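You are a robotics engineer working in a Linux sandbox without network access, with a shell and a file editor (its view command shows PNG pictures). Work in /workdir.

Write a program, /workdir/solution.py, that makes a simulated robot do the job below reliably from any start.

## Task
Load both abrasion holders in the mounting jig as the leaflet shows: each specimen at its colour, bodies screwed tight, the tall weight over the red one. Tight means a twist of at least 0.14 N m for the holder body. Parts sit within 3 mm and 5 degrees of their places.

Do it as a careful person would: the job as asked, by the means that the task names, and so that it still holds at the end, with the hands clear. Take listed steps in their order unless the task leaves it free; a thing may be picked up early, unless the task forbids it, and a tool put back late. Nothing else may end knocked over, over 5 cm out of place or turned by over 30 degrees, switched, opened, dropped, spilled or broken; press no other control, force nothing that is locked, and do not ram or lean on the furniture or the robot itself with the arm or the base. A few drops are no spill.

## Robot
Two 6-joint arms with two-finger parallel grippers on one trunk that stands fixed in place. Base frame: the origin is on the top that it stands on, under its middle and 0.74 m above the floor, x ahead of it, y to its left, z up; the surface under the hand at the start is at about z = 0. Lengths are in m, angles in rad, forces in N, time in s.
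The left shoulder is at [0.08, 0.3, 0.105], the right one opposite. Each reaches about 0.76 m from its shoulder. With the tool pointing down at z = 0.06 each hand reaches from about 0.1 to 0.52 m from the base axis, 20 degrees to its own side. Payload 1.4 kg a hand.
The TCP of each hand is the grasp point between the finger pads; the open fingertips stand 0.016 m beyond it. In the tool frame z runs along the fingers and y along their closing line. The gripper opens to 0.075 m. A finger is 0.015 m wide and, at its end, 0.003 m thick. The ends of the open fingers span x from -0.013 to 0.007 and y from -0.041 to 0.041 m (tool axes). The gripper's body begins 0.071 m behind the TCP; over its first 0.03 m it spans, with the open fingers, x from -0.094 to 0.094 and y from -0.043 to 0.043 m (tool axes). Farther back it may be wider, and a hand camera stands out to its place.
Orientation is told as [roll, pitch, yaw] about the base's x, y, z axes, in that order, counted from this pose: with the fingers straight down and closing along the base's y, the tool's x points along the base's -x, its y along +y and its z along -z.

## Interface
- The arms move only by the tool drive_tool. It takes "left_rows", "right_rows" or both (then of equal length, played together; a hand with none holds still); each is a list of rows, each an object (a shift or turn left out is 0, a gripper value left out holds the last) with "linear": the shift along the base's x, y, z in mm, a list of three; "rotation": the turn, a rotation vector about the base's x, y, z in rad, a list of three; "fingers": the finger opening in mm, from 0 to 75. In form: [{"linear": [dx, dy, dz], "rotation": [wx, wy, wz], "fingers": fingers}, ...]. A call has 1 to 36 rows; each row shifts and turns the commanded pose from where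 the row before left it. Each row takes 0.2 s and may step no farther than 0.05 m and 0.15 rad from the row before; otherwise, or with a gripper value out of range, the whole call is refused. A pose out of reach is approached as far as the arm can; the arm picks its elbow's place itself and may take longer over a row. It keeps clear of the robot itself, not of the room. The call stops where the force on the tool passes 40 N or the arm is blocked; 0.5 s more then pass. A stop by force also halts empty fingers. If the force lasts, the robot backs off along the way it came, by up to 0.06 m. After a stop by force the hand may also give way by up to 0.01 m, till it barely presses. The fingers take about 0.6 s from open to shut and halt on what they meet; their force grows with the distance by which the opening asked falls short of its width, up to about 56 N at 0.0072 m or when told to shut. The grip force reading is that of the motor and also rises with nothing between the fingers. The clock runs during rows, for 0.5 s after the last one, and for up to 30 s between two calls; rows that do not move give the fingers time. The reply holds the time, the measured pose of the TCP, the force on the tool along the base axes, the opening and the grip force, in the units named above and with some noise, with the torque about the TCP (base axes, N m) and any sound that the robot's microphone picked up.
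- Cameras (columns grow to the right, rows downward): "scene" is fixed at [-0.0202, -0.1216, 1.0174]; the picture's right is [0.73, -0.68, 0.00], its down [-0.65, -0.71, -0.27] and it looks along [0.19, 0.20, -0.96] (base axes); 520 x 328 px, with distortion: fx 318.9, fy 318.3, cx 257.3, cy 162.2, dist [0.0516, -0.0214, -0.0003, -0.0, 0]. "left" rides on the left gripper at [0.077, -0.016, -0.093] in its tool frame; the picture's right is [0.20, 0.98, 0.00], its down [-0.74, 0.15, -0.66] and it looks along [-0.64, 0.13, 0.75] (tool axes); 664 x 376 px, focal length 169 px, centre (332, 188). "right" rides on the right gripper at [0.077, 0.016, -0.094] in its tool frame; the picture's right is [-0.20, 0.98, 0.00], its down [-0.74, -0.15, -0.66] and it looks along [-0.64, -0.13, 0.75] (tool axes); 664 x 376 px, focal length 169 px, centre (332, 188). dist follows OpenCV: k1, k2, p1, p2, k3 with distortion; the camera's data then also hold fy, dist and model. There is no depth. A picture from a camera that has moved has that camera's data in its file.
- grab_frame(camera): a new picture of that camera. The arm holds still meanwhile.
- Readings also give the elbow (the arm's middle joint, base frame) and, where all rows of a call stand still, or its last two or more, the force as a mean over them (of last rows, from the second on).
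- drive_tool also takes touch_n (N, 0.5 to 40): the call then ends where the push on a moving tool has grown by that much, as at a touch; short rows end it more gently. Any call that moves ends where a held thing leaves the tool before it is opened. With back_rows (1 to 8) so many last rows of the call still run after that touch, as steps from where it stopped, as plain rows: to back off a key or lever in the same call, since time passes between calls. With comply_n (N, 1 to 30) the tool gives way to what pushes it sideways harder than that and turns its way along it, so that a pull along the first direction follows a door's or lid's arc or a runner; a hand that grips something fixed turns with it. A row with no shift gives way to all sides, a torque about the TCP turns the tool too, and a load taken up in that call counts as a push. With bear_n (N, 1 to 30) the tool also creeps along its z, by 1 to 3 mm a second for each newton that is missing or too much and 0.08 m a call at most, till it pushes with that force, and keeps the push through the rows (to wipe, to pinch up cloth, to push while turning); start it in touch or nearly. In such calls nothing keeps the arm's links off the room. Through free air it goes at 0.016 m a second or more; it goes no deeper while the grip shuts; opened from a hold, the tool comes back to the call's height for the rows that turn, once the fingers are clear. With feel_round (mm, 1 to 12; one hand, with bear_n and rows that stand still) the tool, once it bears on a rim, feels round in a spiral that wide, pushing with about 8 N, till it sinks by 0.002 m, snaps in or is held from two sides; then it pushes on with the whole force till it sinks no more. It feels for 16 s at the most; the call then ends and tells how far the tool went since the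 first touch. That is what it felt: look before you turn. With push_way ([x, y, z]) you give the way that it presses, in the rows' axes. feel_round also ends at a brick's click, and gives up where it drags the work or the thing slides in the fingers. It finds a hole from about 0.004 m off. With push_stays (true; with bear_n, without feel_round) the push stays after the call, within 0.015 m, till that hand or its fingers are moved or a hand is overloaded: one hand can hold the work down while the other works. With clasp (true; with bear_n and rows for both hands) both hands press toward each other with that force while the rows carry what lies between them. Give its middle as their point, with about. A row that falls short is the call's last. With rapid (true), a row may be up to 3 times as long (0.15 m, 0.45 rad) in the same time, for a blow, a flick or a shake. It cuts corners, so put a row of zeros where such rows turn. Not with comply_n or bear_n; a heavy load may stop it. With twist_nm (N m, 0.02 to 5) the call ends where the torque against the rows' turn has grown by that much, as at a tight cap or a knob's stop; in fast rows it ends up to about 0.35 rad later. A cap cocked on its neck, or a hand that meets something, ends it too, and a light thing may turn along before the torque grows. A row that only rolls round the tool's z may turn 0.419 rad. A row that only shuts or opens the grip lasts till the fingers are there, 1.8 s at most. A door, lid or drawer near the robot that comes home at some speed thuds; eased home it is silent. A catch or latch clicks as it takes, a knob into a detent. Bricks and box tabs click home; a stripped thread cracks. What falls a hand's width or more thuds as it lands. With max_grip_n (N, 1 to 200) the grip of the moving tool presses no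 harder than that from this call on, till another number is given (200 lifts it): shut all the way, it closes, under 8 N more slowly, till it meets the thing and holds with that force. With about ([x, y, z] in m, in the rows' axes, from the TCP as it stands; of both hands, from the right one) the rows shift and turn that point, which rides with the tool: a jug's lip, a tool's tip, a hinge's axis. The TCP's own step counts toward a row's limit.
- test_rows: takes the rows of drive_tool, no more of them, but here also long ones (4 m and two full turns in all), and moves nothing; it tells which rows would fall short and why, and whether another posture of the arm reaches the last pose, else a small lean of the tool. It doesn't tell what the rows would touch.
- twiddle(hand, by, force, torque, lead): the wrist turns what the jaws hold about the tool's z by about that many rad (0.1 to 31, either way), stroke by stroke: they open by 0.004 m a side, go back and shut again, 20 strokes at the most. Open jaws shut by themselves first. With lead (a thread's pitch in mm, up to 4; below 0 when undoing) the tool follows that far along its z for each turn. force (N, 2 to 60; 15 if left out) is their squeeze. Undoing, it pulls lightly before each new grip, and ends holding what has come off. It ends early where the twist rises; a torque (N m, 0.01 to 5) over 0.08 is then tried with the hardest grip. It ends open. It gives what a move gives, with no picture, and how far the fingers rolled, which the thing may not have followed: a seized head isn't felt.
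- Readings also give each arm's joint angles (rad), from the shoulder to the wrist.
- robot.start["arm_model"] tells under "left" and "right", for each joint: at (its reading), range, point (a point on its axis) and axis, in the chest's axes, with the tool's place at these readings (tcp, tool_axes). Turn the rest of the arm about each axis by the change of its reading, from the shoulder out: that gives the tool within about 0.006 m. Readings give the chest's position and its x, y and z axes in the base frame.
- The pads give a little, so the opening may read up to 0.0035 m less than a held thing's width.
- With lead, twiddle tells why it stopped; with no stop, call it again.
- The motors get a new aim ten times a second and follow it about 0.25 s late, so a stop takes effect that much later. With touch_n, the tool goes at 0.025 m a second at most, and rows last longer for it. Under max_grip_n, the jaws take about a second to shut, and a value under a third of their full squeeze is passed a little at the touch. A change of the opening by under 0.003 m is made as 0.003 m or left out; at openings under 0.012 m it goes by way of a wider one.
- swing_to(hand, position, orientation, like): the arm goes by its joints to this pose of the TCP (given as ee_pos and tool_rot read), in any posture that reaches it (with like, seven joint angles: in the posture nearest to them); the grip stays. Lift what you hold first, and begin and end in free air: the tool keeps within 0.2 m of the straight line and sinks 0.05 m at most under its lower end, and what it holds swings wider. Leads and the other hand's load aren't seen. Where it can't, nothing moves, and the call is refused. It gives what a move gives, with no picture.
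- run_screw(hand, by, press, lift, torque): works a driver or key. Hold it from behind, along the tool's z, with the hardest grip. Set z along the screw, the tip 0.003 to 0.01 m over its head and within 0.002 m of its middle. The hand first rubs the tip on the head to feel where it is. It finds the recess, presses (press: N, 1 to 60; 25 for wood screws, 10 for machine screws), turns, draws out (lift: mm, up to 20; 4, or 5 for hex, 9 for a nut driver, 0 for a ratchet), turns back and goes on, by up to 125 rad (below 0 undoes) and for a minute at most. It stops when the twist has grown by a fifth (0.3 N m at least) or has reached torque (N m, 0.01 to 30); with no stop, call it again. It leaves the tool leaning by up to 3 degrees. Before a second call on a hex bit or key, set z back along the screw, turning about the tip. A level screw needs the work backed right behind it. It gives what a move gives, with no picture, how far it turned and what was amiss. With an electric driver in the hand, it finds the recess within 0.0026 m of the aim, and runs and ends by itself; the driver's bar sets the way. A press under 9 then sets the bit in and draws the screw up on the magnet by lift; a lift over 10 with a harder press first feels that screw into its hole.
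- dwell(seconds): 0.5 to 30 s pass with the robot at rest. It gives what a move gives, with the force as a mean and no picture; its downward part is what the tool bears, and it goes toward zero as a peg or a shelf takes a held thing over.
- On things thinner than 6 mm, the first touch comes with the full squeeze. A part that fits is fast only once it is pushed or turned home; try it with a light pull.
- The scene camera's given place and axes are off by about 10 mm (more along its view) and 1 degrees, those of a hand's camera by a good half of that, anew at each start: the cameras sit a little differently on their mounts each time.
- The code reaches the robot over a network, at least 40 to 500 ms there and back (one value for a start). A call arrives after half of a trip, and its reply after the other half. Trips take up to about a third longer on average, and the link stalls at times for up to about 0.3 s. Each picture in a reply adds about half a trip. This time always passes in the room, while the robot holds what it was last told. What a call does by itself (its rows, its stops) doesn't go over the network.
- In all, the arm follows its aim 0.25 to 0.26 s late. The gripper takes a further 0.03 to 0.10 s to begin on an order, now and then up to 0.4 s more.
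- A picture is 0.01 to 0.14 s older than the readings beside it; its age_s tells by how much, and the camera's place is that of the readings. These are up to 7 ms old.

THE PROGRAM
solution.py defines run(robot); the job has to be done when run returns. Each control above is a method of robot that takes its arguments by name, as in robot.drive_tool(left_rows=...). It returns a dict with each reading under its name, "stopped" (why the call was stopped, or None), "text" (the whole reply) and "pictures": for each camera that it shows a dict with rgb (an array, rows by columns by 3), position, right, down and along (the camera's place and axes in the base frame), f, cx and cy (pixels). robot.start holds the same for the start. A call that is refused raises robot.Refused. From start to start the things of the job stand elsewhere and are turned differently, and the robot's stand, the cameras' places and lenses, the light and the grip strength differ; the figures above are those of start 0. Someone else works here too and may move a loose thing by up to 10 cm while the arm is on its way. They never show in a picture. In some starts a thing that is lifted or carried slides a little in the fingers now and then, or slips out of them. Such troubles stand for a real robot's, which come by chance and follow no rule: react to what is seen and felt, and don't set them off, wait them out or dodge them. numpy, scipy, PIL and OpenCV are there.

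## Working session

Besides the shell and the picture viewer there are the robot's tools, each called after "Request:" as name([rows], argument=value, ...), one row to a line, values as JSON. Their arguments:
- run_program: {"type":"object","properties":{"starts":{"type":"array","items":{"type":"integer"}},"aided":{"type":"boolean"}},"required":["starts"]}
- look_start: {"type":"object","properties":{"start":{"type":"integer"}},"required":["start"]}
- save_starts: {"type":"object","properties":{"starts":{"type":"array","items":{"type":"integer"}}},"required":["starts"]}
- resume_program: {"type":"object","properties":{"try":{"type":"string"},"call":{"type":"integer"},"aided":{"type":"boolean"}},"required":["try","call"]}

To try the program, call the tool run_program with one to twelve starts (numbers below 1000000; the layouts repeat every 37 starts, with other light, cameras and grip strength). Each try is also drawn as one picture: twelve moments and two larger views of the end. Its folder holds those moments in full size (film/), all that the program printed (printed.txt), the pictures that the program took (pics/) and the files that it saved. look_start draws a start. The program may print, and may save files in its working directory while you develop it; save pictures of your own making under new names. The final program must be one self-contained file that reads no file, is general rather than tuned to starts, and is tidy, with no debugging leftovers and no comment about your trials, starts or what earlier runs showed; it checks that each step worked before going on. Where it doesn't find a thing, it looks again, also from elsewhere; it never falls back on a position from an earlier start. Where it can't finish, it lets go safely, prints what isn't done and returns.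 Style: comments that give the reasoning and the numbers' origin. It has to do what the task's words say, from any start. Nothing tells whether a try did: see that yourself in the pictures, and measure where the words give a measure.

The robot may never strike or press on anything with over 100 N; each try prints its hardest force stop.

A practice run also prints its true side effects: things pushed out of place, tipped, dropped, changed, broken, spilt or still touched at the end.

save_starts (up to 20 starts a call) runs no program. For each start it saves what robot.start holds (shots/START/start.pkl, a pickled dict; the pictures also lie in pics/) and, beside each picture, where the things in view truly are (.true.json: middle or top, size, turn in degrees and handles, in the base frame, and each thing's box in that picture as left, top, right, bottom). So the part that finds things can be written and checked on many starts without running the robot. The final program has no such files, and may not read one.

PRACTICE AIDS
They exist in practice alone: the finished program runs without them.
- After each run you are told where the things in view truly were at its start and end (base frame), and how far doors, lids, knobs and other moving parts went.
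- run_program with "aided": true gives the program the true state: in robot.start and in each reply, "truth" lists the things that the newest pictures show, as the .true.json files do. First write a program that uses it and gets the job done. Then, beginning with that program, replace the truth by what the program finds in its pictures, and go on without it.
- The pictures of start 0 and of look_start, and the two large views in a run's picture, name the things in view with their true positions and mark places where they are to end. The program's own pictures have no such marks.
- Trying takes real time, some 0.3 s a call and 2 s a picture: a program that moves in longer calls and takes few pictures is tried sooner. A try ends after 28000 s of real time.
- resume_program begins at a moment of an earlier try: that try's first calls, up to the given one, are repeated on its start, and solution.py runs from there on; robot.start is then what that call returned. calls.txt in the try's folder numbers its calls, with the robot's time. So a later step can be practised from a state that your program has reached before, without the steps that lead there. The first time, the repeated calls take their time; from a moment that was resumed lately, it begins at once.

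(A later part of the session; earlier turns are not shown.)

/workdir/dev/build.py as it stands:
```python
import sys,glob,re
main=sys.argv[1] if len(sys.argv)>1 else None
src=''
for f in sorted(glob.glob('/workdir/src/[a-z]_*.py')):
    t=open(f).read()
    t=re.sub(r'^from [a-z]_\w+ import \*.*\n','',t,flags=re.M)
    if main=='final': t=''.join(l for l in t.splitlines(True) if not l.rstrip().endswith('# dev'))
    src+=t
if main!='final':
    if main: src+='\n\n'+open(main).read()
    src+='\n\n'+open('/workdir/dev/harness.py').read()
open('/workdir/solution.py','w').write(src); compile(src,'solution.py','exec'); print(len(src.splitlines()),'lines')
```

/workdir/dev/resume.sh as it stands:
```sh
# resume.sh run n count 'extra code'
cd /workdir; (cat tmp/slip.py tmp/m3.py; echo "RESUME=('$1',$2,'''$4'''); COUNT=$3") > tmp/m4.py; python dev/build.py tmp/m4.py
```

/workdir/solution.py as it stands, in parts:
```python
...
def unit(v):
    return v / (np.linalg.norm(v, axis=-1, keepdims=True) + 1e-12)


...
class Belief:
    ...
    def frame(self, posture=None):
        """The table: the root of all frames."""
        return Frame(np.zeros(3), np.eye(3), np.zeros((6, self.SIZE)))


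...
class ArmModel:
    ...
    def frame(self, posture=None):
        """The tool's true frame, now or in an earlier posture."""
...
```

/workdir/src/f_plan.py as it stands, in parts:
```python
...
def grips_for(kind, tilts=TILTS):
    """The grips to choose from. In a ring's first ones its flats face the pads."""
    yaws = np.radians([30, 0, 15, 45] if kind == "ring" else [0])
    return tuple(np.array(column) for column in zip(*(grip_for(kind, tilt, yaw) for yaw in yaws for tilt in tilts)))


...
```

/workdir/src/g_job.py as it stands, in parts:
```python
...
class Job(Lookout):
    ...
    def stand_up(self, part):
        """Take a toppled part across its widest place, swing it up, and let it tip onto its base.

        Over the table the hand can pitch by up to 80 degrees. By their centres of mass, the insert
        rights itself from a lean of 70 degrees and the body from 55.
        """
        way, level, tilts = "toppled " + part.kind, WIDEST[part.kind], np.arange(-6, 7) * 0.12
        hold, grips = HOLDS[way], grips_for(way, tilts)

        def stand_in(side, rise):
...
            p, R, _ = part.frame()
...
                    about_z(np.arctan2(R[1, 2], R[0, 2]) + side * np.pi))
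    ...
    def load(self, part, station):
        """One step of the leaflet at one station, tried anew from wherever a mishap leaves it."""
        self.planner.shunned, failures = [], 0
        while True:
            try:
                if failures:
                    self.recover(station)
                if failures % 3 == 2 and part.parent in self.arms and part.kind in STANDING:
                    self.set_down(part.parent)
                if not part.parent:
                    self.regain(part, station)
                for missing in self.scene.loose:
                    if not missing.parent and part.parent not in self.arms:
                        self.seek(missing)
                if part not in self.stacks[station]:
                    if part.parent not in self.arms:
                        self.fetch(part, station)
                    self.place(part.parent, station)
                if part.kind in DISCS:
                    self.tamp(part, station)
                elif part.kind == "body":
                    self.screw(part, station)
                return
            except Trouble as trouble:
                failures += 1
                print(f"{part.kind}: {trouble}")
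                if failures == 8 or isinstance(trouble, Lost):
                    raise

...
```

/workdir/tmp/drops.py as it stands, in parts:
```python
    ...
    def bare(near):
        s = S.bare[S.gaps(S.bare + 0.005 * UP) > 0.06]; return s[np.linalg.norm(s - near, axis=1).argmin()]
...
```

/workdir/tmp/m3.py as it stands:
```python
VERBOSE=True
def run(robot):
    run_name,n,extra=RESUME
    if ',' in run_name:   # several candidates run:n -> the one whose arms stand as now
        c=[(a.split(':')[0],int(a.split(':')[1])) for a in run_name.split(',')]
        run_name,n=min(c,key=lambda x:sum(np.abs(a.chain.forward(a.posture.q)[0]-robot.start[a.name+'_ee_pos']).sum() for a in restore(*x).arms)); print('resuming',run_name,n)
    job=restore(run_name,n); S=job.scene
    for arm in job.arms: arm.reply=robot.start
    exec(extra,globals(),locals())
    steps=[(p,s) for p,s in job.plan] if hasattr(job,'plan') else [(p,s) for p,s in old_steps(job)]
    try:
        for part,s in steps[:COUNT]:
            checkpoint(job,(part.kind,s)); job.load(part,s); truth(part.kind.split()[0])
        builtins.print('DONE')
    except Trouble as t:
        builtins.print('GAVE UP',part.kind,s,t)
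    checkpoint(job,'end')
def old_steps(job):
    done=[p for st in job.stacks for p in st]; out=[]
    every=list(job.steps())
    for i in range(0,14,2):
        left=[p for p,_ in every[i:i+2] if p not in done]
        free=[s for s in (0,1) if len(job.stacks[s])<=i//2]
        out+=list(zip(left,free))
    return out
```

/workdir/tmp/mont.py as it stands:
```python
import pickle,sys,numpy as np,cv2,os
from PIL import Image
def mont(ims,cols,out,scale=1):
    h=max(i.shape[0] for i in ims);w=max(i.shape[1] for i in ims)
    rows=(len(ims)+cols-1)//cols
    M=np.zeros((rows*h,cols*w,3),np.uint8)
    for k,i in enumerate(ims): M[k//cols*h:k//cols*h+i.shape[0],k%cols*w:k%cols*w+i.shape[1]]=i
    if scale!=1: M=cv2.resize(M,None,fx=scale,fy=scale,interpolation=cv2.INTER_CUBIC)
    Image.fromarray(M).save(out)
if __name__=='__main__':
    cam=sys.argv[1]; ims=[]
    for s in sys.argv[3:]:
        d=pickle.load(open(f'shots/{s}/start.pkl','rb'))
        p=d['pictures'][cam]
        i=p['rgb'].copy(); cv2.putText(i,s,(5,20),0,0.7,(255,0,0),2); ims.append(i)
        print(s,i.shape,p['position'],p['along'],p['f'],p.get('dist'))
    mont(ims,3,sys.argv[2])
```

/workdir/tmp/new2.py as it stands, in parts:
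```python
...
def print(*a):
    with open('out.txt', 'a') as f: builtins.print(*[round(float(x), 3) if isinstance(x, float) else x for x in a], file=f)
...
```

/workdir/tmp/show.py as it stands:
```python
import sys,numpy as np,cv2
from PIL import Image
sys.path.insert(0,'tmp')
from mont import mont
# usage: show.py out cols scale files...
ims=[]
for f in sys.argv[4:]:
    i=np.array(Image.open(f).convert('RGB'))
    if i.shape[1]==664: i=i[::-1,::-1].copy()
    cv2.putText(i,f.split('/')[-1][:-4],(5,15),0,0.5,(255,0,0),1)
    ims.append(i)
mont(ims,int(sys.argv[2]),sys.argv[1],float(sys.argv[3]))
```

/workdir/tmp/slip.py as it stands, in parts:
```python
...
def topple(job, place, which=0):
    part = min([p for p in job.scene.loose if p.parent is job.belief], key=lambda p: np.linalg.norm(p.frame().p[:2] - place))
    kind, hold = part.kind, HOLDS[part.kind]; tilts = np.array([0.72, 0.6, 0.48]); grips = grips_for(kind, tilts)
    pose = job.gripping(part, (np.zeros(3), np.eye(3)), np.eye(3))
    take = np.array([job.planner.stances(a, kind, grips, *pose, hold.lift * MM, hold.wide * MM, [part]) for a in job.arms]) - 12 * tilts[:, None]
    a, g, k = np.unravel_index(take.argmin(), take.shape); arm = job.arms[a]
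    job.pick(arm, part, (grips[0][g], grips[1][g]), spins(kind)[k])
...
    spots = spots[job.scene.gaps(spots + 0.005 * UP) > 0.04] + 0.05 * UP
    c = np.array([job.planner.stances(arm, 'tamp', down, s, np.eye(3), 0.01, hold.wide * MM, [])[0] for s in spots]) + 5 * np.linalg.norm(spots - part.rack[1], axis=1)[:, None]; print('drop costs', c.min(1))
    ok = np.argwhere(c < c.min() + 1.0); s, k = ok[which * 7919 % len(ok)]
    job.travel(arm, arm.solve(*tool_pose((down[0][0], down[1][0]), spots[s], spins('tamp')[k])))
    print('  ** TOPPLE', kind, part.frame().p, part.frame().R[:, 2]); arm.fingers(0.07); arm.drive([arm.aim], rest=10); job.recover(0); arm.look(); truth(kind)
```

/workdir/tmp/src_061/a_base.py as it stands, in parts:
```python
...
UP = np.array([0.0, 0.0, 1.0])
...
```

```bash
cd /workdir && python - <<'EOF'
s = open("tmp/slip.py").read()
s = s.replace("down = grips_for('tamp', [-0.9]); spots = np.vstack([part.rack[1], job.scene.bare[np.linalg.norm(job.scene.bare - part.rack[1], axis=1) < 0.15]])",
              "down = grips_for('tamp', [-0.75]); spots = np.vstack([part.rack[1], job.scene.bare[np.linalg.norm(job.scene.bare - [.35, 0, 0], axis=1) < 0.25]])")
s = s.replace("> 0.05] + 0.04 * UP", "> 0.04] + 0.05 * UP").replace("+ 10 * np.linalg.norm(spots - part.rack[1], axis=1)[:, None]", "+ 5 * np.linalg.norm(spots - part.rack[1], axis=1)[:, None]; print('drop costs', c.min(1))")
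open("tmp/slip.py", "w").write(s)
EOF
sh dev/resume.sh 063_start209 340 2 'topple(job,[.359,.227])'
```

```text
2395 lines
```

Request:
resume_program(try="063_start209", call=340, aided=true)

```text
start 209: the program ran to its end; ended at 1385 s after 345 calls; force stops 0; side effects: none; picture: runs/066_start209/film.png
truly, at the start (base frame, m): holder ring middle [0.433, 0.385, 0.008], turned -146.0 degrees; blue specimen disc middle [0.241, 0.46, 0.021], turned -72.0 degrees; foam disc middle [0.298, 0.479, 0.022], turned -72.0 degrees; holder insert middle [0.219, -0.13, 0.01], turned -119.0 degrees; holder spindle middle [0.279, 0.345, 0.058], turned -72.0 degrees; low loading weight middle [0.318, -0.056, 0.01], turned -95.0 degrees; holder ring middle [0.128, 0.131, 0.008], turned -130.0 degrees; red specimen disc middle [0.26, 0.403, 0.021], turned -72.0 degrees; foam disc middle [0.317, 0.422, 0.022], turned -72.0 degrees; holder insert middle [0.383, 0.101, 0.01], turned -109.0 degrees; holder spindle middle [0.336, 0.364, 0.058], turned -72.0 degrees; tall loading weight middle [0.104, -0.023, 0.016], turned 55.0 degrees; holder body middle [0.359, 0.227, 0.024], turned 129.0 degrees; holder body middle [0.391, -0.201, 0.024], turned -35.0 degrees; specimen board middle [0.288, 0.413, 0.017], turned -72.0 degrees; leaflet middle [0.529, 0.11, 0.133], turned -90.0 degrees
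truly, at the end (base frame, m): holder ring middle [0.24, 0.165, 0.02], turned 88.0 degrees; holder insert middle [0.24, 0.055, 0.029], turned -95.0 degrees; holder spindle middle [0.279, 0.345, 0.058], turned -72.0 degrees; low loading weight middle [0.318, -0.056, 0.01], turned -95.0 degrees; holder ring middle [0.24, 0.055, 0.02], turned -152.0 degrees; holder spindle middle [0.336, 0.364, 0.058], turned -72.0 degrees; tall loading weight middle [0.104, -0.023, 0.016], turned 55.0 degrees; holder body middle [0.24, 0.165, 0.045], turned -140.0 degrees; holder body middle [0.24, 0.055, 0.045], turned 11.0 degrees; specimen board middle [0.288, 0.413, 0.017], turned -72.0 degrees; leaflet middle [0.529, 0.11, 0.133], turned -90.0 degrees
DONE
calls 345 pictures 58 real 1047s cpu 175s
```

```bash
cd /workdir; grep -v "fit jig\|fit board\|settle" runs/066_start209/out.txt | cut -c1-200 | head -70
```

```text
      fit body 0.96 113 0.8
      fit body 0.97 113 1.4
      fit body 0.77 117 1.3
      fit body 0.88 116 0.9
      fit body 0.87 115 0.3
   gripped body 0.022 51.2
      fit body 0.97 89 2.4
drop costs [  inf 3.404 3.249 3.09  3.508 3.011 3.474 2.954 3.024 3.322 3.117]
  ** TOPPLE body [ 0.195 -0.167  0.049] [-0.984  0.142  0.111]
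      TRUE holder body {'centre': [0.108, -0.131, 0.021], 'yaw': -157.0, 'tilt': 118, 'foot_top_z': [-0.023, 0.066]}
      TRUE holder body {'centre': [0.391, -0.201, 0.024], 'yaw': -35.0, 'tilt': 0, 'foot_top_z': [0.0, 0.048]}
== ck 369 ('body', 0)
   fallen body 0.85 [ 0.099 -0.109  0.033] 117
   fallen body 0.58 [ 0.114 -0.14   0.033] 118
   fallen body 0.54 [ 0.376 -0.065  0.023] 38
   fallen body 0.52 [0.062 0.184 0.029] 90
   fallen body 0.51 [ 0.104 -0.127  0.   ] 0
  stand up right 0.12 1 -0.72 1.409 69.207
      fit body 1.05 98 0.6
      fit body 1.05 99 1.0
      fit body 0.97 98 0.6
      fit body 0.91 99 0.8
   gripped body 0.054 35.2
    tipping [ 0.205 -0.206  0.025] [-0.719  0.575  0.39 ] 0.054 [ 0.2 -0.2  0. ]
      fit body 0.14 95 3.3
body: the body hasn't come to stand
   fallen body 0.88 [ 0.157 -0.198  0.033] 115
   fallen body 0.61 [ 0.639 -0.339  0.028] 89
   fallen body 0.52 [ 0.153 -0.191 -0.002] 0
  stand up right -0.72 0 0.72 3.346 32.85
      fit body 0.88 89 1.0
      fit body 0.84 93 3.0
      fit body 0.99 91 1.7
      fit body 1.10 89 2.1
      fit body 1.12 89 1.3
   gripped body 0.054 30.4
    tipping [0.357 0.233 0.015] [0.216 0.53  0.82 ] 0.054 [0.36 0.24 0.  ]
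      fit body 0.87 112 1.4
      TRUE holder body {'centre': [0.363, 0.233, 0.024], 'yaw': -106.0, 'tilt': 0, 'foot_top_z': [0.0, 0.048]}
      TRUE holder body {'centre': [0.391, -0.201, 0.024], 'yaw': -35.0, 'tilt': 0, 'foot_top_z': [0.0, 0.048]}
    stands [0.354 0.235 0.   ]
  choose body 0 left 0.058 take 0.029 tilt 0.12 0 0.008 None
      fit body 0.92 113 1.0
      fit body 0.87 113 0.8
      fit body 0.83 112 0.5
      fit body 0.81 107 0.9
      fit body 0.80 107 0.8
   gripped body 0.023 51.6
      fit body 0.85 82 0.7
      fit body 0.86 82 0.3
      fit body 0.85 82 0.5
      fit body 0.90 82 0.1
    dipped body 11.709 [-0.65   0.402] [ 0.009 -0.003] [-0.6, 0.2, 2.1]
      fit body 0.97 112 0.6
    placed body 11.212 0.116
   stroke left 3.3 3.3
      fit body 0.88 111 0.7
      fit body 1.08 112 1.0
    turned 3.3 10.637 [0.08 0.08 0.11 0.09 0.1  0.06 0.06 0.13 0.08 0.07 0.07]
      fit body 1.06 112 0.9
    turned 6.6 9.905 [0.07 0.09 0.05 0.08 0.09 0.07 0.08 0.09 0.08 0.09 0.12 0.11]
      fit body 1.03 112 0.8
    turned 9.9 9.185 [0.11 0.1  0.1  0.08 0.1  0.1  0.1  0.07 0.11 0.13 0.08 0.07]
      fit body 1.16 110 0.6
    turned 12.78 8.734 [0.17 0.21 0.2  0.23 0.27 0.29 0.3  0.3  0.31 0.34 0.33 0.6 ]
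      TRUE holder body {'centre': [0.24, 0.165, 0.045], 'yaw': -140.0, 'tilt': 0, 'foot_top_z': [0.021, 0.069]}
      TRUE holder body {'centre': [0.391, -0.201, 0.024], 'yaw': -35.0, 'tilt': 0, 'foot_top_z': [0.0, 0.048]}
== ck 556 ('body', 1)
  choose body 1 right 0.058 take 0.029 tilt 0.12 0 0.008 None
      fit body 1.02 114 0.6
```

```bash
cd /workdir && python - <<'EOF'
p = "src/g_job.py"
s = open(p).read()
old = "        rights itself from a lean of 70 degrees and the body from 55.\n"
new = ("        rights itself from a lean of 70 degrees and the body from 55. Where it is too tight for such\n"
       "        a swing, the part at least comes to lie in the open for the next try.\n")
assert s.count(old) == 1
open(p, "w").write(s.replace(old, new))
EOF
python dev/build.py final && python dev/lint.py; diff tmp/solution_061.py solution.py; cp solution.py tmp/solution_067.py; rm -rf tmp/src_067; cp -r src tmp/src_067
```

```text
2214 lines
unused in frame ['posture']
never used run
0 lines > 120 []
775a776,777
> # The leans (degrees) at which a toppled part rests, by its profile: on its wall, or on rim and stem.
> TOPPLED = {"insert": [126], "body": [90, 118]}
1021a1024,1034
>     def rate_toppled(self, kind, places, views):
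>         """Rating, pose and uncertainty of a part that lies on its side at these places, for every 30 degrees."""
>         for lean in np.radians(TOPPLED.get(kind, ())):
>             for heading in about_z(np.arange(12) * np.pi / 6) @ turn([0, lean, 0]):
>                 corners = SHAPES[kind].corners @ heading.T
>                 under = np.r_[(corners.min(0) + corners.max(0))[:2] / 2, corners[:, 2].min()]
>                 for place in places[self.gaps(places + 0.003 * UP) > 0.008]:
>                     sigma = np.array([0.008, 0.008, 0.001, 0.02, 0.02, 0.25])
>                     rating, (p, R, _) = self.rate(kind, place - under, heading, sigma, views, 2)
>                     yield rating, p, R, np.minimum(sigma, [0.003] * 3 + [0.12] * 3)
> 
1023c1036
<         """Look for a part that has slipped out, level or leaning: where it stood, in these seats and along its way."""
---
>         """Look for a part that has slipped out: where it stood, in these seats, along its way, and toppled."""
1030c1043,1044
<         wiped, finds = [view.without(self.things()) for view in views], []
---
>         wiped, odd = [view.without(self.things()) for view in views], self.odd_places(views)
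>         finds = list(self.rate_toppled(part.kind, odd, views))
1035c1049
<         for i, place in enumerate([*seats, *self.landing(np.vstack([grid, self.odd_places(views)]))]):
---
>         for i, place in enumerate([*seats, *self.landing(np.vstack([grid, odd]))]):
1284a1299,1300
>     "toppled insert": Hold(36.5, 54, 54, 9, 40, 0, 25),     # across its disc, and stood on that one's rim
>     "toppled body": Hold(54.3, 70, 70, 18, 40, 0, 25),      # likewise, across its skirt
1615a1632
> WIDEST = {"insert": 2, "body": 9}       # how high (mm) on its axis the middle of its widest place lies
1728,1732c1745,1747
<     def pick(self, arm, part, grip, spin):
<         hold, planned, flat = HOLDS[part.kind], part.frame().p, self.lies_flat(part)
< 
<         def pose(rise):
<             return self.gripping(part, grip, spin, rise)
---
>     def approach(self, arm, part, hold, pose):
>         """Lower the open fingers round the part, looking anew at each step; pose gives the tool's for a rise."""
>         planned = part.frame().p
1760,1762c1775,1777
<         if flat:    # 4 mm more than the fingertips have to go, so that they rest on the ground
<             arm.press(0.009, 0)
<             arm.relax()
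---
> 
>     def grasp(self, arm, part, way, level):
>         """Shut the fingers in that way on the place that lies level mm along the part's axis, and lift it."""
1765,1766c1780,1781
<         arm.fingers(0, (HOLDS["pinch"] if flat else hold).force)
<         if not self.holds(arm, part.kind):
---
>         arm.fingers(0, HOLDS[way].force)
>         if not self.holds(arm, way):
1770,1772c1785,1795
<         part.p[1] -= (part.p + part.R @ UP * (hold.tips + 4) * MM)[1]
<         arm.held, arm.posture = part, arm.posture._replace(payload=hold.mass)
<         self.lift(arm, hold.lift * MM)
---
>         part.p[1] -= (part.p + part.R @ UP * level * MM)[1]
>         arm.held, arm.posture = part, arm.posture._replace(payload=HOLDS[part.kind].mass)
>         self.lift(arm, HOLDS[way].lift * MM)
> 
>     def pick(self, arm, part, grip, spin):
>         hold, flat = HOLDS[part.kind], self.lies_flat(part)
>         self.approach(arm, part, hold, lambda rise: self.gripping(part, grip, spin, rise))
>         if flat:    # 4 mm more than the fingertips have to go, so that they rest on the ground
>             arm.press(0.009, 0)
>             arm.relax()
>         self.grasp(arm, part, "pinch" if flat else part.kind, hold.tips + 4)
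1799a1823,1874
>     def stand_up(self, part):
>         """Take a toppled part across its widest place, swing it up, and let it tip onto its base.
> 
>         Over the table the hand can pitch by up to 80 degrees. By their centres of mass, the insert
>         rights itself from a lean of 70 degrees and the body from 55. Where it is too tight for such
>         a swing, the part at least comes to lie in the open for the next try.
>         """
>         way, level, tilts = "toppled " + part.kind, WIDEST[part.kind], np.arange(-6, 7) * 0.12
>         hold, grips = HOLDS[way], grips_for(way, tilts)
> 
>         def stand_in(side, rise):
>             """The pose of an upright part that the same grips would take, with the tips 6 mm past the middle."""
>             p, R, _ = part.frame()
>             return (p + R @ UP * level * MM + (rise - (hold.tips + 6) * MM) * UP,
>                     about_z(np.arctan2(R[1, 2], R[0, 2]) + side * np.pi))
> 
>         def pose(rise):
>             return tool_pose((grips[0][first], grips[1][first]), *stand_in(side, rise))
> 
>         take = [self.planner.stances(arm, way, grips, *stand_in(0, 0), hold.lift * MM, hold.wide * MM, [part], 0)
>                 for arm in self.arms]
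>         (spots, left), (_, right) = (self.free_spots(arm, way, grips) for arm in self.arms)
>         give = np.array([left, right])
>         # By arm, first tilt, side and last tilt: half a turn of the hand reverses the swing's sense.
>         swing = (tilts - tilts[:, None, None]) * [[1], [-1]]
>         total = np.array(take)[..., ::24, None] + give.min((1, 3), initial=np.inf)[:, None, None] - 12 * swing
>         while True:
>             if np.isinf(total.min()):
>                 raise Trouble(f"no arm can stand the {part.kind} up")
>             a, first, side, last = np.unravel_index(total.argmin(), total.shape)
>             arm = self.arms[a]
>             if self.planner.has_leeway(arm, *pose(0), 0.004):
>                 break
>             total[a, first, side] = np.inf
>         self.approach(arm, part, hold, pose)
>         self.grasp(arm, part, way, level)
>         s, k = np.unravel_index(give[a, :, last].argmin(), give[a, :, last].shape)
>         p, R = tool_pose((grips[0][last], grips[1][last]), spots[s], spins(way)[k])
>         own = self.in_hand(arm)
>         p[2] = -((own[0] + part.shape.corners @ own[1].T) @ R[2]).min()     # its rim touches the table there
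>         self.travel(arm, arm.solve(p + hold.lift * MM * UP, R))
>         arm.move(arm.line(p + 0.006 * UP, R), pace=0.4, rest=3)
>         arm.press(arm.frame().p[2] - p[2] + 0.002, PUSHES[0])
>         frame, radius = part.frame(), part.shape.corners[:, 0].max()
>         self.let_go(arm, hold.wide * MM)
>         rim = frame.p - radius * unit(UP - frame.R[2, 2] * frame.R[:, 2])
>         part.put(self.belief, rim * [1, 1, 0] - radius * unit(frame.R[:, 2] * [1, 1, 0]), np.eye(3), lying(0.005))
>         self.lift(arm, 0.04)
>         if not self.look(arm, part)[1][0]:
>             part.forget()
>             raise Trouble(f"the {part.kind} hasn't come to stand")
> 
1800a1876,1877
>         if part.kind in TOPPLED and part.frame().R[2, 2] < 0.5:
>             self.stand_up(part)
```

```bash
cd /workdir && python - <<'EOF'
p = "src/g_job.py"
s = open(p).read()
old = "                for missing in self.scene.loose:\n"
new = "                for missing in (*self.scene.loose, part):   # the search for one may show that another has gone\n"
assert s.count(old) == 1
s = s.replace(old, new)
old = "        rim = frame.p - radius * unit(UP - frame.R[2, 2] * frame.R[:, 2])\n"
new = "        rim = frame.p - radius * unit(UP - frame.R[2, 2] * frame.R[:, 2])     # the point that it tips about\n"
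assert s.count(old) == 1
open(p, "w").write(s.replace(old, new))
EOF
python dev/build.py final && python dev/lint.py; cp solution.py tmp/solution_067.py; rm -rf tmp/src_067; cp -r src tmp/src_067
```

```text
2214 lines
unused in frame ['posture']
never used run
0 lines > 120 []
```

Request:
run_program(starts=[213,214,215,216,217,218])

```text
start 213: the program ran to its end; ended at 1143 s after 725 calls; force stops 0; side effects: none; picture: runs/067_start213/film.png
truly, at the start (base frame, m): holder ring middle [0.16, 0.08, 0.008], turned 30.0 degrees; blue specimen disc middle [0.382, 0.091, 0.021], turned -71.0 degrees; foam disc middle [0.439, 0.111, 0.022], turned -71.0 degrees; holder insert middle [0.164, -0.046, 0.01], turned 147.0 degrees; holder spindle middle [0.422, -0.024, 0.058], turned -71.0 degrees; low loading weight middle [0.479, -0.379, 0.01], turned -143.0 degrees; holder ring middle [0.271, 0.144, 0.008], turned 64.0 degrees; red specimen disc middle [0.402, 0.035, 0.021], turned -71.0 degrees; foam disc middle [0.458, 0.054, 0.022], turned -71.0 degrees; holder insert middle [0.433, -0.543, 0.01], turned -92.0 degrees; holder spindle middle [0.478, -0.005, 0.058], turned -71.0 degrees; tall loading weight middle [0.366, -0.355, 0.016], turned 143.0 degrees; holder body middle [0.536, -0.564, 0.024], turned 54.0 degrees; holder body middle [0.323, -0.451, 0.024], turned 67.0 degrees; leaflet middle [0.629, -0.19, 0.133], turned -90.0 degrees; specimen board middle [0.43, 0.044, 0.017], turned -71.0 degrees
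truly, at the end (base frame, m): holder ring middle [0.34, -0.245, 0.02], turned -32.0 degrees; blue specimen disc middle [0.34, -0.135, 0.015], turned -94.0 degrees; foam disc middle [0.34, -0.135, 0.017], turned -99.0 degrees; holder spindle middle [0.34, -0.245, 0.094], turned -97.0 degrees; low loading weight middle [0.34, -0.136, 0.111], turned -106.0 degrees; holder ring middle [0.34, -0.135, 0.02], turned 28.0 degrees; red specimen disc middle [0.34, -0.246, 0.015], turned -146.0 degrees; foam disc middle [0.34, -0.246, 0.017], turned -70.0 degrees; holder insert middle [0.34, -0.245, 0.029], turned -60.0 degrees; holder spindle middle [0.34, -0.135, 0.094], turned -75.0 degrees; tall loading weight middle [0.34, -0.245, 0.116], turned 157.0 degrees; holder body middle [0.34, -0.245, 0.045], turned 93.0 degrees; holder body middle [0.34, -0.135, 0.045], turned 126.0 degrees
ring: things don't lie as they did
Both holders are loaded.

start 214: the program ran to its end; ended at 1399 s after 808 calls; force stops 0; side effects: none; picture: runs/067_start214/film.png
truly, at the start (base frame, m): holder ring middle [0.127, 0.119, 0.008], turned -144.0 degrees; blue specimen disc middle [0.41, 0.37, 0.021], turned -99.0 degrees; foam disc middle [0.469, 0.36, 0.022], turned -99.0 degrees; holder insert middle [0.242, 0.097, 0.01], turned -169.0 degrees; holder spindle middle [0.39, 0.249, 0.058], turned -99.0 degrees; low loading weight middle [0.418, -0.097, 0.01], turned 168.0 degrees; holder ring middle [0.28, 0.321, 0.008], turned 111.0 degrees; red specimen disc middle [0.4, 0.31, 0.021], turned -99.0 degrees; foam disc middle [0.459, 0.301, 0.022], turned -99.0 degrees; holder insert middle [0.374, -0.27, 0.01], turned 24.0 degrees; holder spindle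 middle [0.449, 0.24, 0.058], turned -99.0 degrees; tall loading weight middle [0.527, -0.331, 0.016], turned -175.0 degrees; holder body middle [0.221, -0.353, 0.024], turned -101.0 degrees; holder body middle [0.304, -0.168, 0.024], turned 143.0 degrees; specimen board middle [0.43, 0.306, 0.017], turned -99.0 degrees; leaflet middle [0.581, -0.04, 0.133], turned -88.0 degrees
truly, at the end (base frame, m): holder ring middle [0.34, -0.045, 0.02], turned -152.0 degrees; holder spindle middle [0.34, 0.065, 0.094], turned -128.0 degrees; low loading weight middle [0.34, 0.065, 0.111], turned -139.0 degrees; holder ring middle [0.34, 0.065, 0.02], turned 28.0 degrees; holder spindle middle [0.34, -0.045, 0.094], turned -135.0 degrees; holder body middle [0.34, -0.045, 0.045], turned -47.0 degrees; holder body middle [0.34, 0.065, 0.045], turned 160.0 degrees; specimen board middle [0.43, 0.306, 0.017], turned -99.0 degrees
low weight: things don't lie as they did
low weight: the low weight can't be brought to its place as it is held
Both holders are loaded.

start 215: the program ran to its end; ended at 1160 s after 750 calls; force stops 0; side effects: none; picture: runs/067_start215/film.png
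truly, at the start (base frame, m): holder ring middle [0.216, 0.046, 0.008], turned 99.0 degrees; blue specimen disc middle [0.333, 0.303, 0.021], turned -63.0 degrees; foam disc middle [0.386, 0.331, 0.022], turned -63.0 degrees; holder insert middle [0.292, -0.291, 0.01], turned -41.0 degrees; holder spindle middle [0.389, 0.195, 0.058], turned -63.0 degrees; low loading weight middle [0.314, -0.17, 0.01], turned -53.0 degrees; holder ring middle [0.199, 0.22, 0.008], turned 161.0 degrees; red specimen disc middle [0.361, 0.25, 0.021], turned -63.0 degrees; foam disc middle [0.414, 0.278, 0.022], turned -63.0 degrees; holder insert middle [0.418, -0.407, 0.01], turned 148.0 degrees; holder spindle middle [0.443, 0.223, 0.058], turned -63.0 degrees; tall loading weight middle [0.467, -0.203, 0.016], turned 158.0 degrees; holder body middle [0.596, -0.264, 0.024], turned 68.0 degrees; holder body middle [0.127, 0.036, 0.024], turned 159.0 degrees; specimen board middle [0.387, 0.264, 0.017], turned -63.0 degrees; leaflet middle [0.622, 0.026, 0.133], turned -91.0 degrees
truly, at the end (base frame, m): holder ring middle [0.34, -0.045, 0.02], turned 148.0 degrees; holder spindle middle [0.34, -0.045, 0.094], turned -90.0 degrees; low loading weight middle [0.34, 0.065, 0.111], turned -30.0 degrees; holder ring middle [0.34, 0.065, 0.02], turned 88.0 degrees; holder spindle middle [0.34, 0.065, 0.094], turned -100.0 degrees; tall loading weight middle [0.34, -0.045, 0.116], turned -160.0 degrees; holder body middle [0.34, -0.045, 0.045], turned 114.0 degrees; holder body middle [0.34, 0.065, 0.045], turned -159.0 degrees; specimen board middle [0.387, 0.264, 0.017], turned -62.0 degrees
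tall weight: the right arm was stopped: stopped in row 7 (right hand): the held thing left the tool; the commanded pose is now the measured one
Both holders are loaded.

start 216: the program ran to its end; ended at 1239 s after 769 calls; force stops 0; side effects: none; picture: runs/067_start216/film.png
truly, at the start (base frame, m): holder ring middle [0.237, 0.025, 0.008], turned 109.0 degrees; blue specimen disc middle [0.273, 0.333, 0.021], turned -85.0 degrees; foam disc middle [0.333, 0.338, 0.022], turned -85.0 degrees; holder insert middle [0.435, 0.056, 0.01], turned 164.0 degrees; holder spindle middle [0.284, 0.211, 0.058], turned -85.0 degrees; low loading weight middle [0.343, -0.197, 0.01], turned -117.0 degrees; holder ring middle [0.135, 0.188, 0.008], turned 41.0 degrees; red specimen disc middle [0.279, 0.273, 0.021], turned -85.0 degrees; foam disc middle [0.338, 0.279, 0.022], turned -85.0 degrees; holder insert middle [0.258, -0.36, 0.01], turned -92.0 degrees; holder spindle middle [0.344, 0.217, 0.058], turned -85.0 degrees; tall loading weight middle [0.253, -0.234, 0.016], turned 67.0 degrees; holder body middle [0.333, -0.371, 0.024], turned -139.0 degrees; holder body middle [0.445, -0.102, 0.024], turned -41.0 degrees; specimen board middle [0.309, 0.276, 0.017], turned -85.0 degrees; leaflet middle [0.629, 0.01, 0.133], turned -90.0 degrees
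truly, at the end (base frame, m): holder ring middle [0.34, -0.045, 0.02], turned 88.0 degrees; holder spindle middle [0.34, -0.045, 0.094], turned -135.0 degrees; low loading weight middle [0.34, 0.065, 0.111], turned -81.0 degrees; holder spindle middle [0.34, 0.065, 0.094], turned -114.0 degrees; tall loading weight middle [0.34, -0.045, 0.116], turned 97.0 degrees; holder body middle [0.34, -0.045, 0.045], turned -86.0 degrees; holder body middle [0.34, 0.065, 0.045], turned -17.0 degrees; specimen board middle [0.309, 0.276, 0.017], turned -84.0 degrees
ring: things don't lie as they did
Both holders are loaded.

start 217: the program ran to its end; ended at 1207 s after 726 calls; force stops 0; side effects: none; picture: runs/067_start217/film.png
truly, at the start (base frame, m): holder ring middle [0.253, 0.295, 0.008], turned -72.0 degrees; blue specimen disc middle [0.348, 0.439, 0.021], turned -65.0 degrees; foam disc middle [0.403, 0.465, 0.022], turned -65.0 degrees; holder insert middle [0.246, 0.174, 0.01], turned 9.0 degrees; holder spindle middle [0.401, 0.328, 0.058], turned -65.0 degrees; low loading weight middle [0.461, -0.009, 0.01], turned -168.0 degrees; holder ring middle [0.425, 0.183, 0.008], turned -156.0 degrees; red specimen disc middle [0.374, 0.385, 0.021], turned -65.0 degrees; foam disc middle [0.428, 0.41, 0.022], turned -65.0 degrees; holder insert middle [0.421, -0.256, 0.01], turned 126.0 degrees; holder spindle middle [0.455, 0.354, 0.058], turned -65.0 degrees; tall loading weight middle [0.462, -0.126, 0.016], turned -176.0 degrees; holder body middle [0.317, 0.009, 0.024], turned -79.0 degrees; holder body middle [0.097, 0.091, 0.024], turned 58.0 degrees; specimen board middle [0.401, 0.398, 0.017], turned -65.0 degrees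; leaflet middle [0.617, 0.191, 0.133], turned -91.0 degrees
truly, at the end (base frame, m): holder ring middle [0.34, 0.215, 0.02], turned -32.0 degrees; holder spindle middle [0.34, 0.105, 0.094], turned -112.0 degrees; low loading weight middle [0.34, 0.215, 0.111], turned -116.0 degrees; holder ring middle [0.34, 0.105, 0.02], turned -152.0 degrees; holder spindle middle [0.34, 0.215, 0.094], turned -90.0 degrees; tall loading weight middle [0.34, 0.105, 0.116], turned -147.0 degrees; holder body middle [0.34, 0.105, 0.045], turned -47.0 degrees; holder body middle [0.34, 0.215, 0.045], turned 109.0 degrees; specimen board middle [0.401, 0.398, 0.017], turned -65.0 degrees
ring: things don't lie as they did
Both holders are loaded.

start 218: the program ran to its end; ended at 1476 s after 918 calls; force stops 1, the hardest at 40 N; side effects: none; picture: runs/067_start218/film.png
truly, at the start (base frame, m): holder ring middle [0.433, 0.389, 0.008], turned -79.0 degrees; blue specimen disc middle [0.368, 0.277, 0.021], turned -83.0 degrees; foam disc middle [0.427, 0.285, 0.022], turned -83.0 degrees; holder insert middle [0.214, -0.172, 0.01], turned -131.0 degrees; holder spindle middle [0.383, 0.157, 0.058], turned -83.0 degrees; low loading weight middle [0.368, -0.148, 0.01], turned -55.0 degrees; holder ring middle [0.156, 0.052, 0.008], turned 127.0 degrees; red specimen disc middle [0.375, 0.218, 0.021], turned -83.0 degrees; foam disc middle [0.435, 0.226, 0.022], turned -83.0 degrees; holder insert middle [0.496, -0.32, 0.01], turned 27.0 degrees; holder spindle middle [0.443, 0.164, 0.058], turned -83.0 degrees; tall loading weight middle [0.356, -0.247, 0.016], turned 158.0 degrees; holder body middle [0.448, 0.023, 0.024], turned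 97.0 degrees; holder body middle [0.22, -0.315, 0.024], turned -113.0 degrees; specimen board middle [0.405, 0.222, 0.017], turned -83.0 degrees; leaflet middle [0.629, 0.01, 0.133], turned -90.0 degrees
truly, at the end (base frame, m): holder ring middle [0.34, -0.045, 0.02], turned -152.0 degrees; holder spindle middle [0.34, -0.045, 0.094], turned -106.0 degrees; low loading weight middle [0.34, 0.065, 0.111], turned -31.0 degrees; holder ring middle [0.34, 0.065, 0.02], turned 88.0 degrees; holder spindle middle [0.34, 0.065, 0.094], turned -98.0 degrees; tall loading weight middle [0.34, -0.045, 0.116], turned -165.0 degrees; holder body middle [0.34, 0.065, 0.045], turned 88.0 degrees; holder body middle [0.34, -0.045, 0.045], turned -29.0 degrees; specimen board middle [0.405, 0.222, 0.017], turned -83.0 degrees
ring: things don't lie as they did
ring: the left arm was stopped: stopped in row 3 (left hand): the force on the tool passed its limit at 40 N (the readings are from after the stop); the commanded pose is now the measured one
ring: things don't lie as they did
Both holders are loaded.
```

```bash
cd /workdir && cmp solution.py tmp/solution_067.py; grep -n swing_to runs/067_start218/calls.txt; ls runs/067_start214/pics | grep png | tail -6; ls runs/067_start218/pics | grep png | sed -n 20,70p | tr '\n' ' '
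```

```text
2:2 2.8 s swing_to
5:5 9.6 s swing_to
78:78 155.1 s swing_to
107:107 197.1 s swing_to
154:154 265.7 s swing_to
847_right.png
850_right.png
852_right.png
856_right.png
859_right.png
865_right.png
055_left.png 058_left.png 065_right.png 068_right.png 076_left.png 079_left.png 083_left.png 086_left.png 091_left.png 093_left.png 101_left.png 105_left.png 108_left.png 112_left.png 116_left.png 118_left.png 121_left.png 124_left.png 125_left.png 134_left.png 145_left.png 148_left.png 150_left.png 153_left.png 154_left.png 159_left.png 162_left.png 164_left.png 166_left.png 172_left.png 179_right.png 187_right.png 190_right.png 193_right.png 196_right.png 202_left.png 206_left.png 209_left.png 212_left.png 217_left.png 219_left.png 221_left.png 223_left.png 227_left.png 231_left.png 233_left.png 239_left.png 244_left.png 246_left.png 248_left.png 251_left.png 
```

View /workdir/runs/067_start214/film.png

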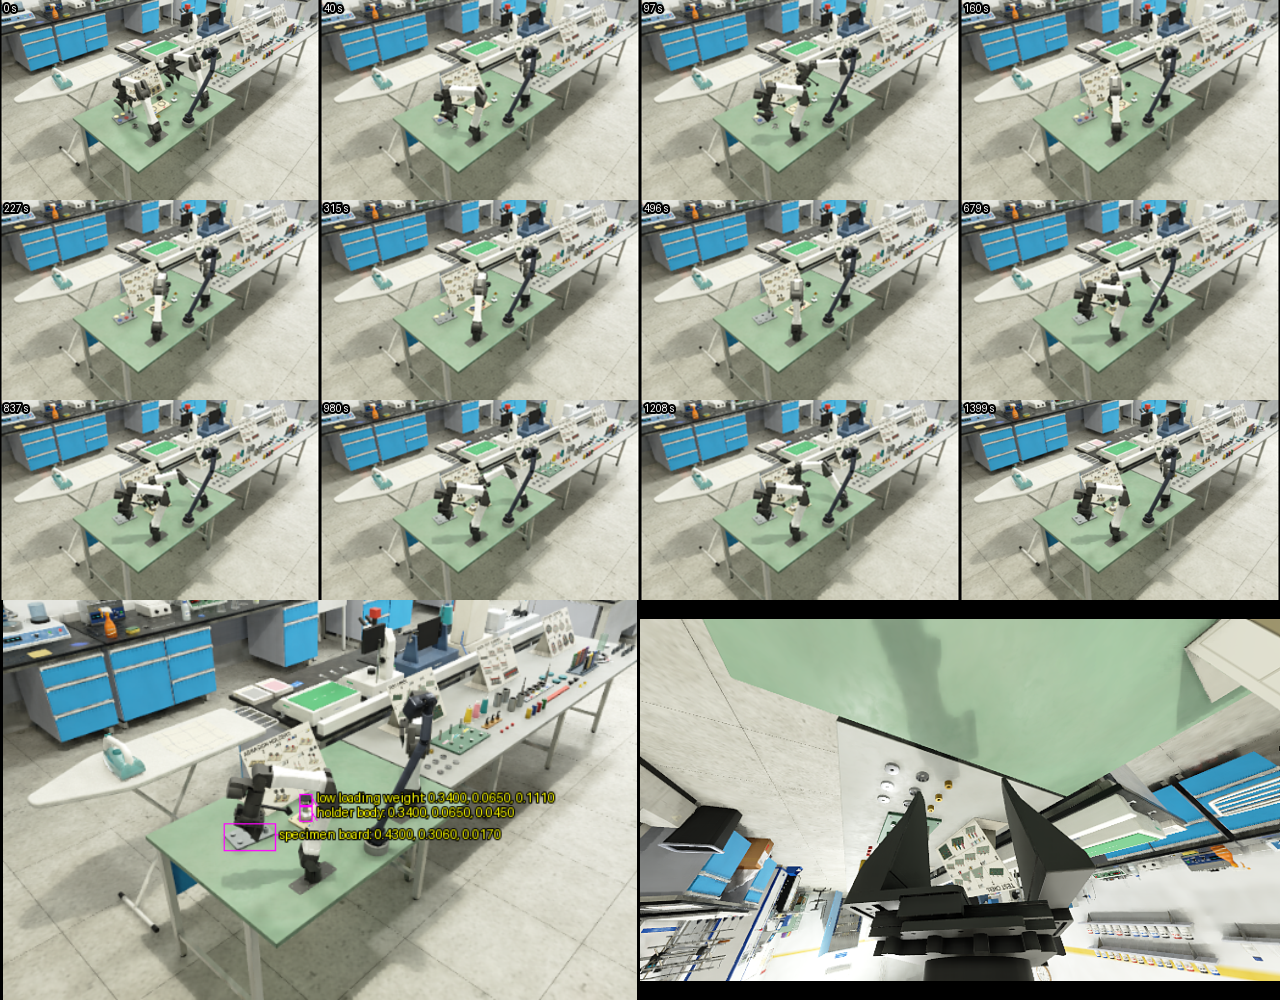

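```bash
cd /workdir; cmp solution.py tmp/solution_067.py && echo same; python tmp/show.py tmp/v.png 2 1.0 runs/067_start214/pics/859_right.png runs/067_start214/pics/865_right.png
```

```text
same
```

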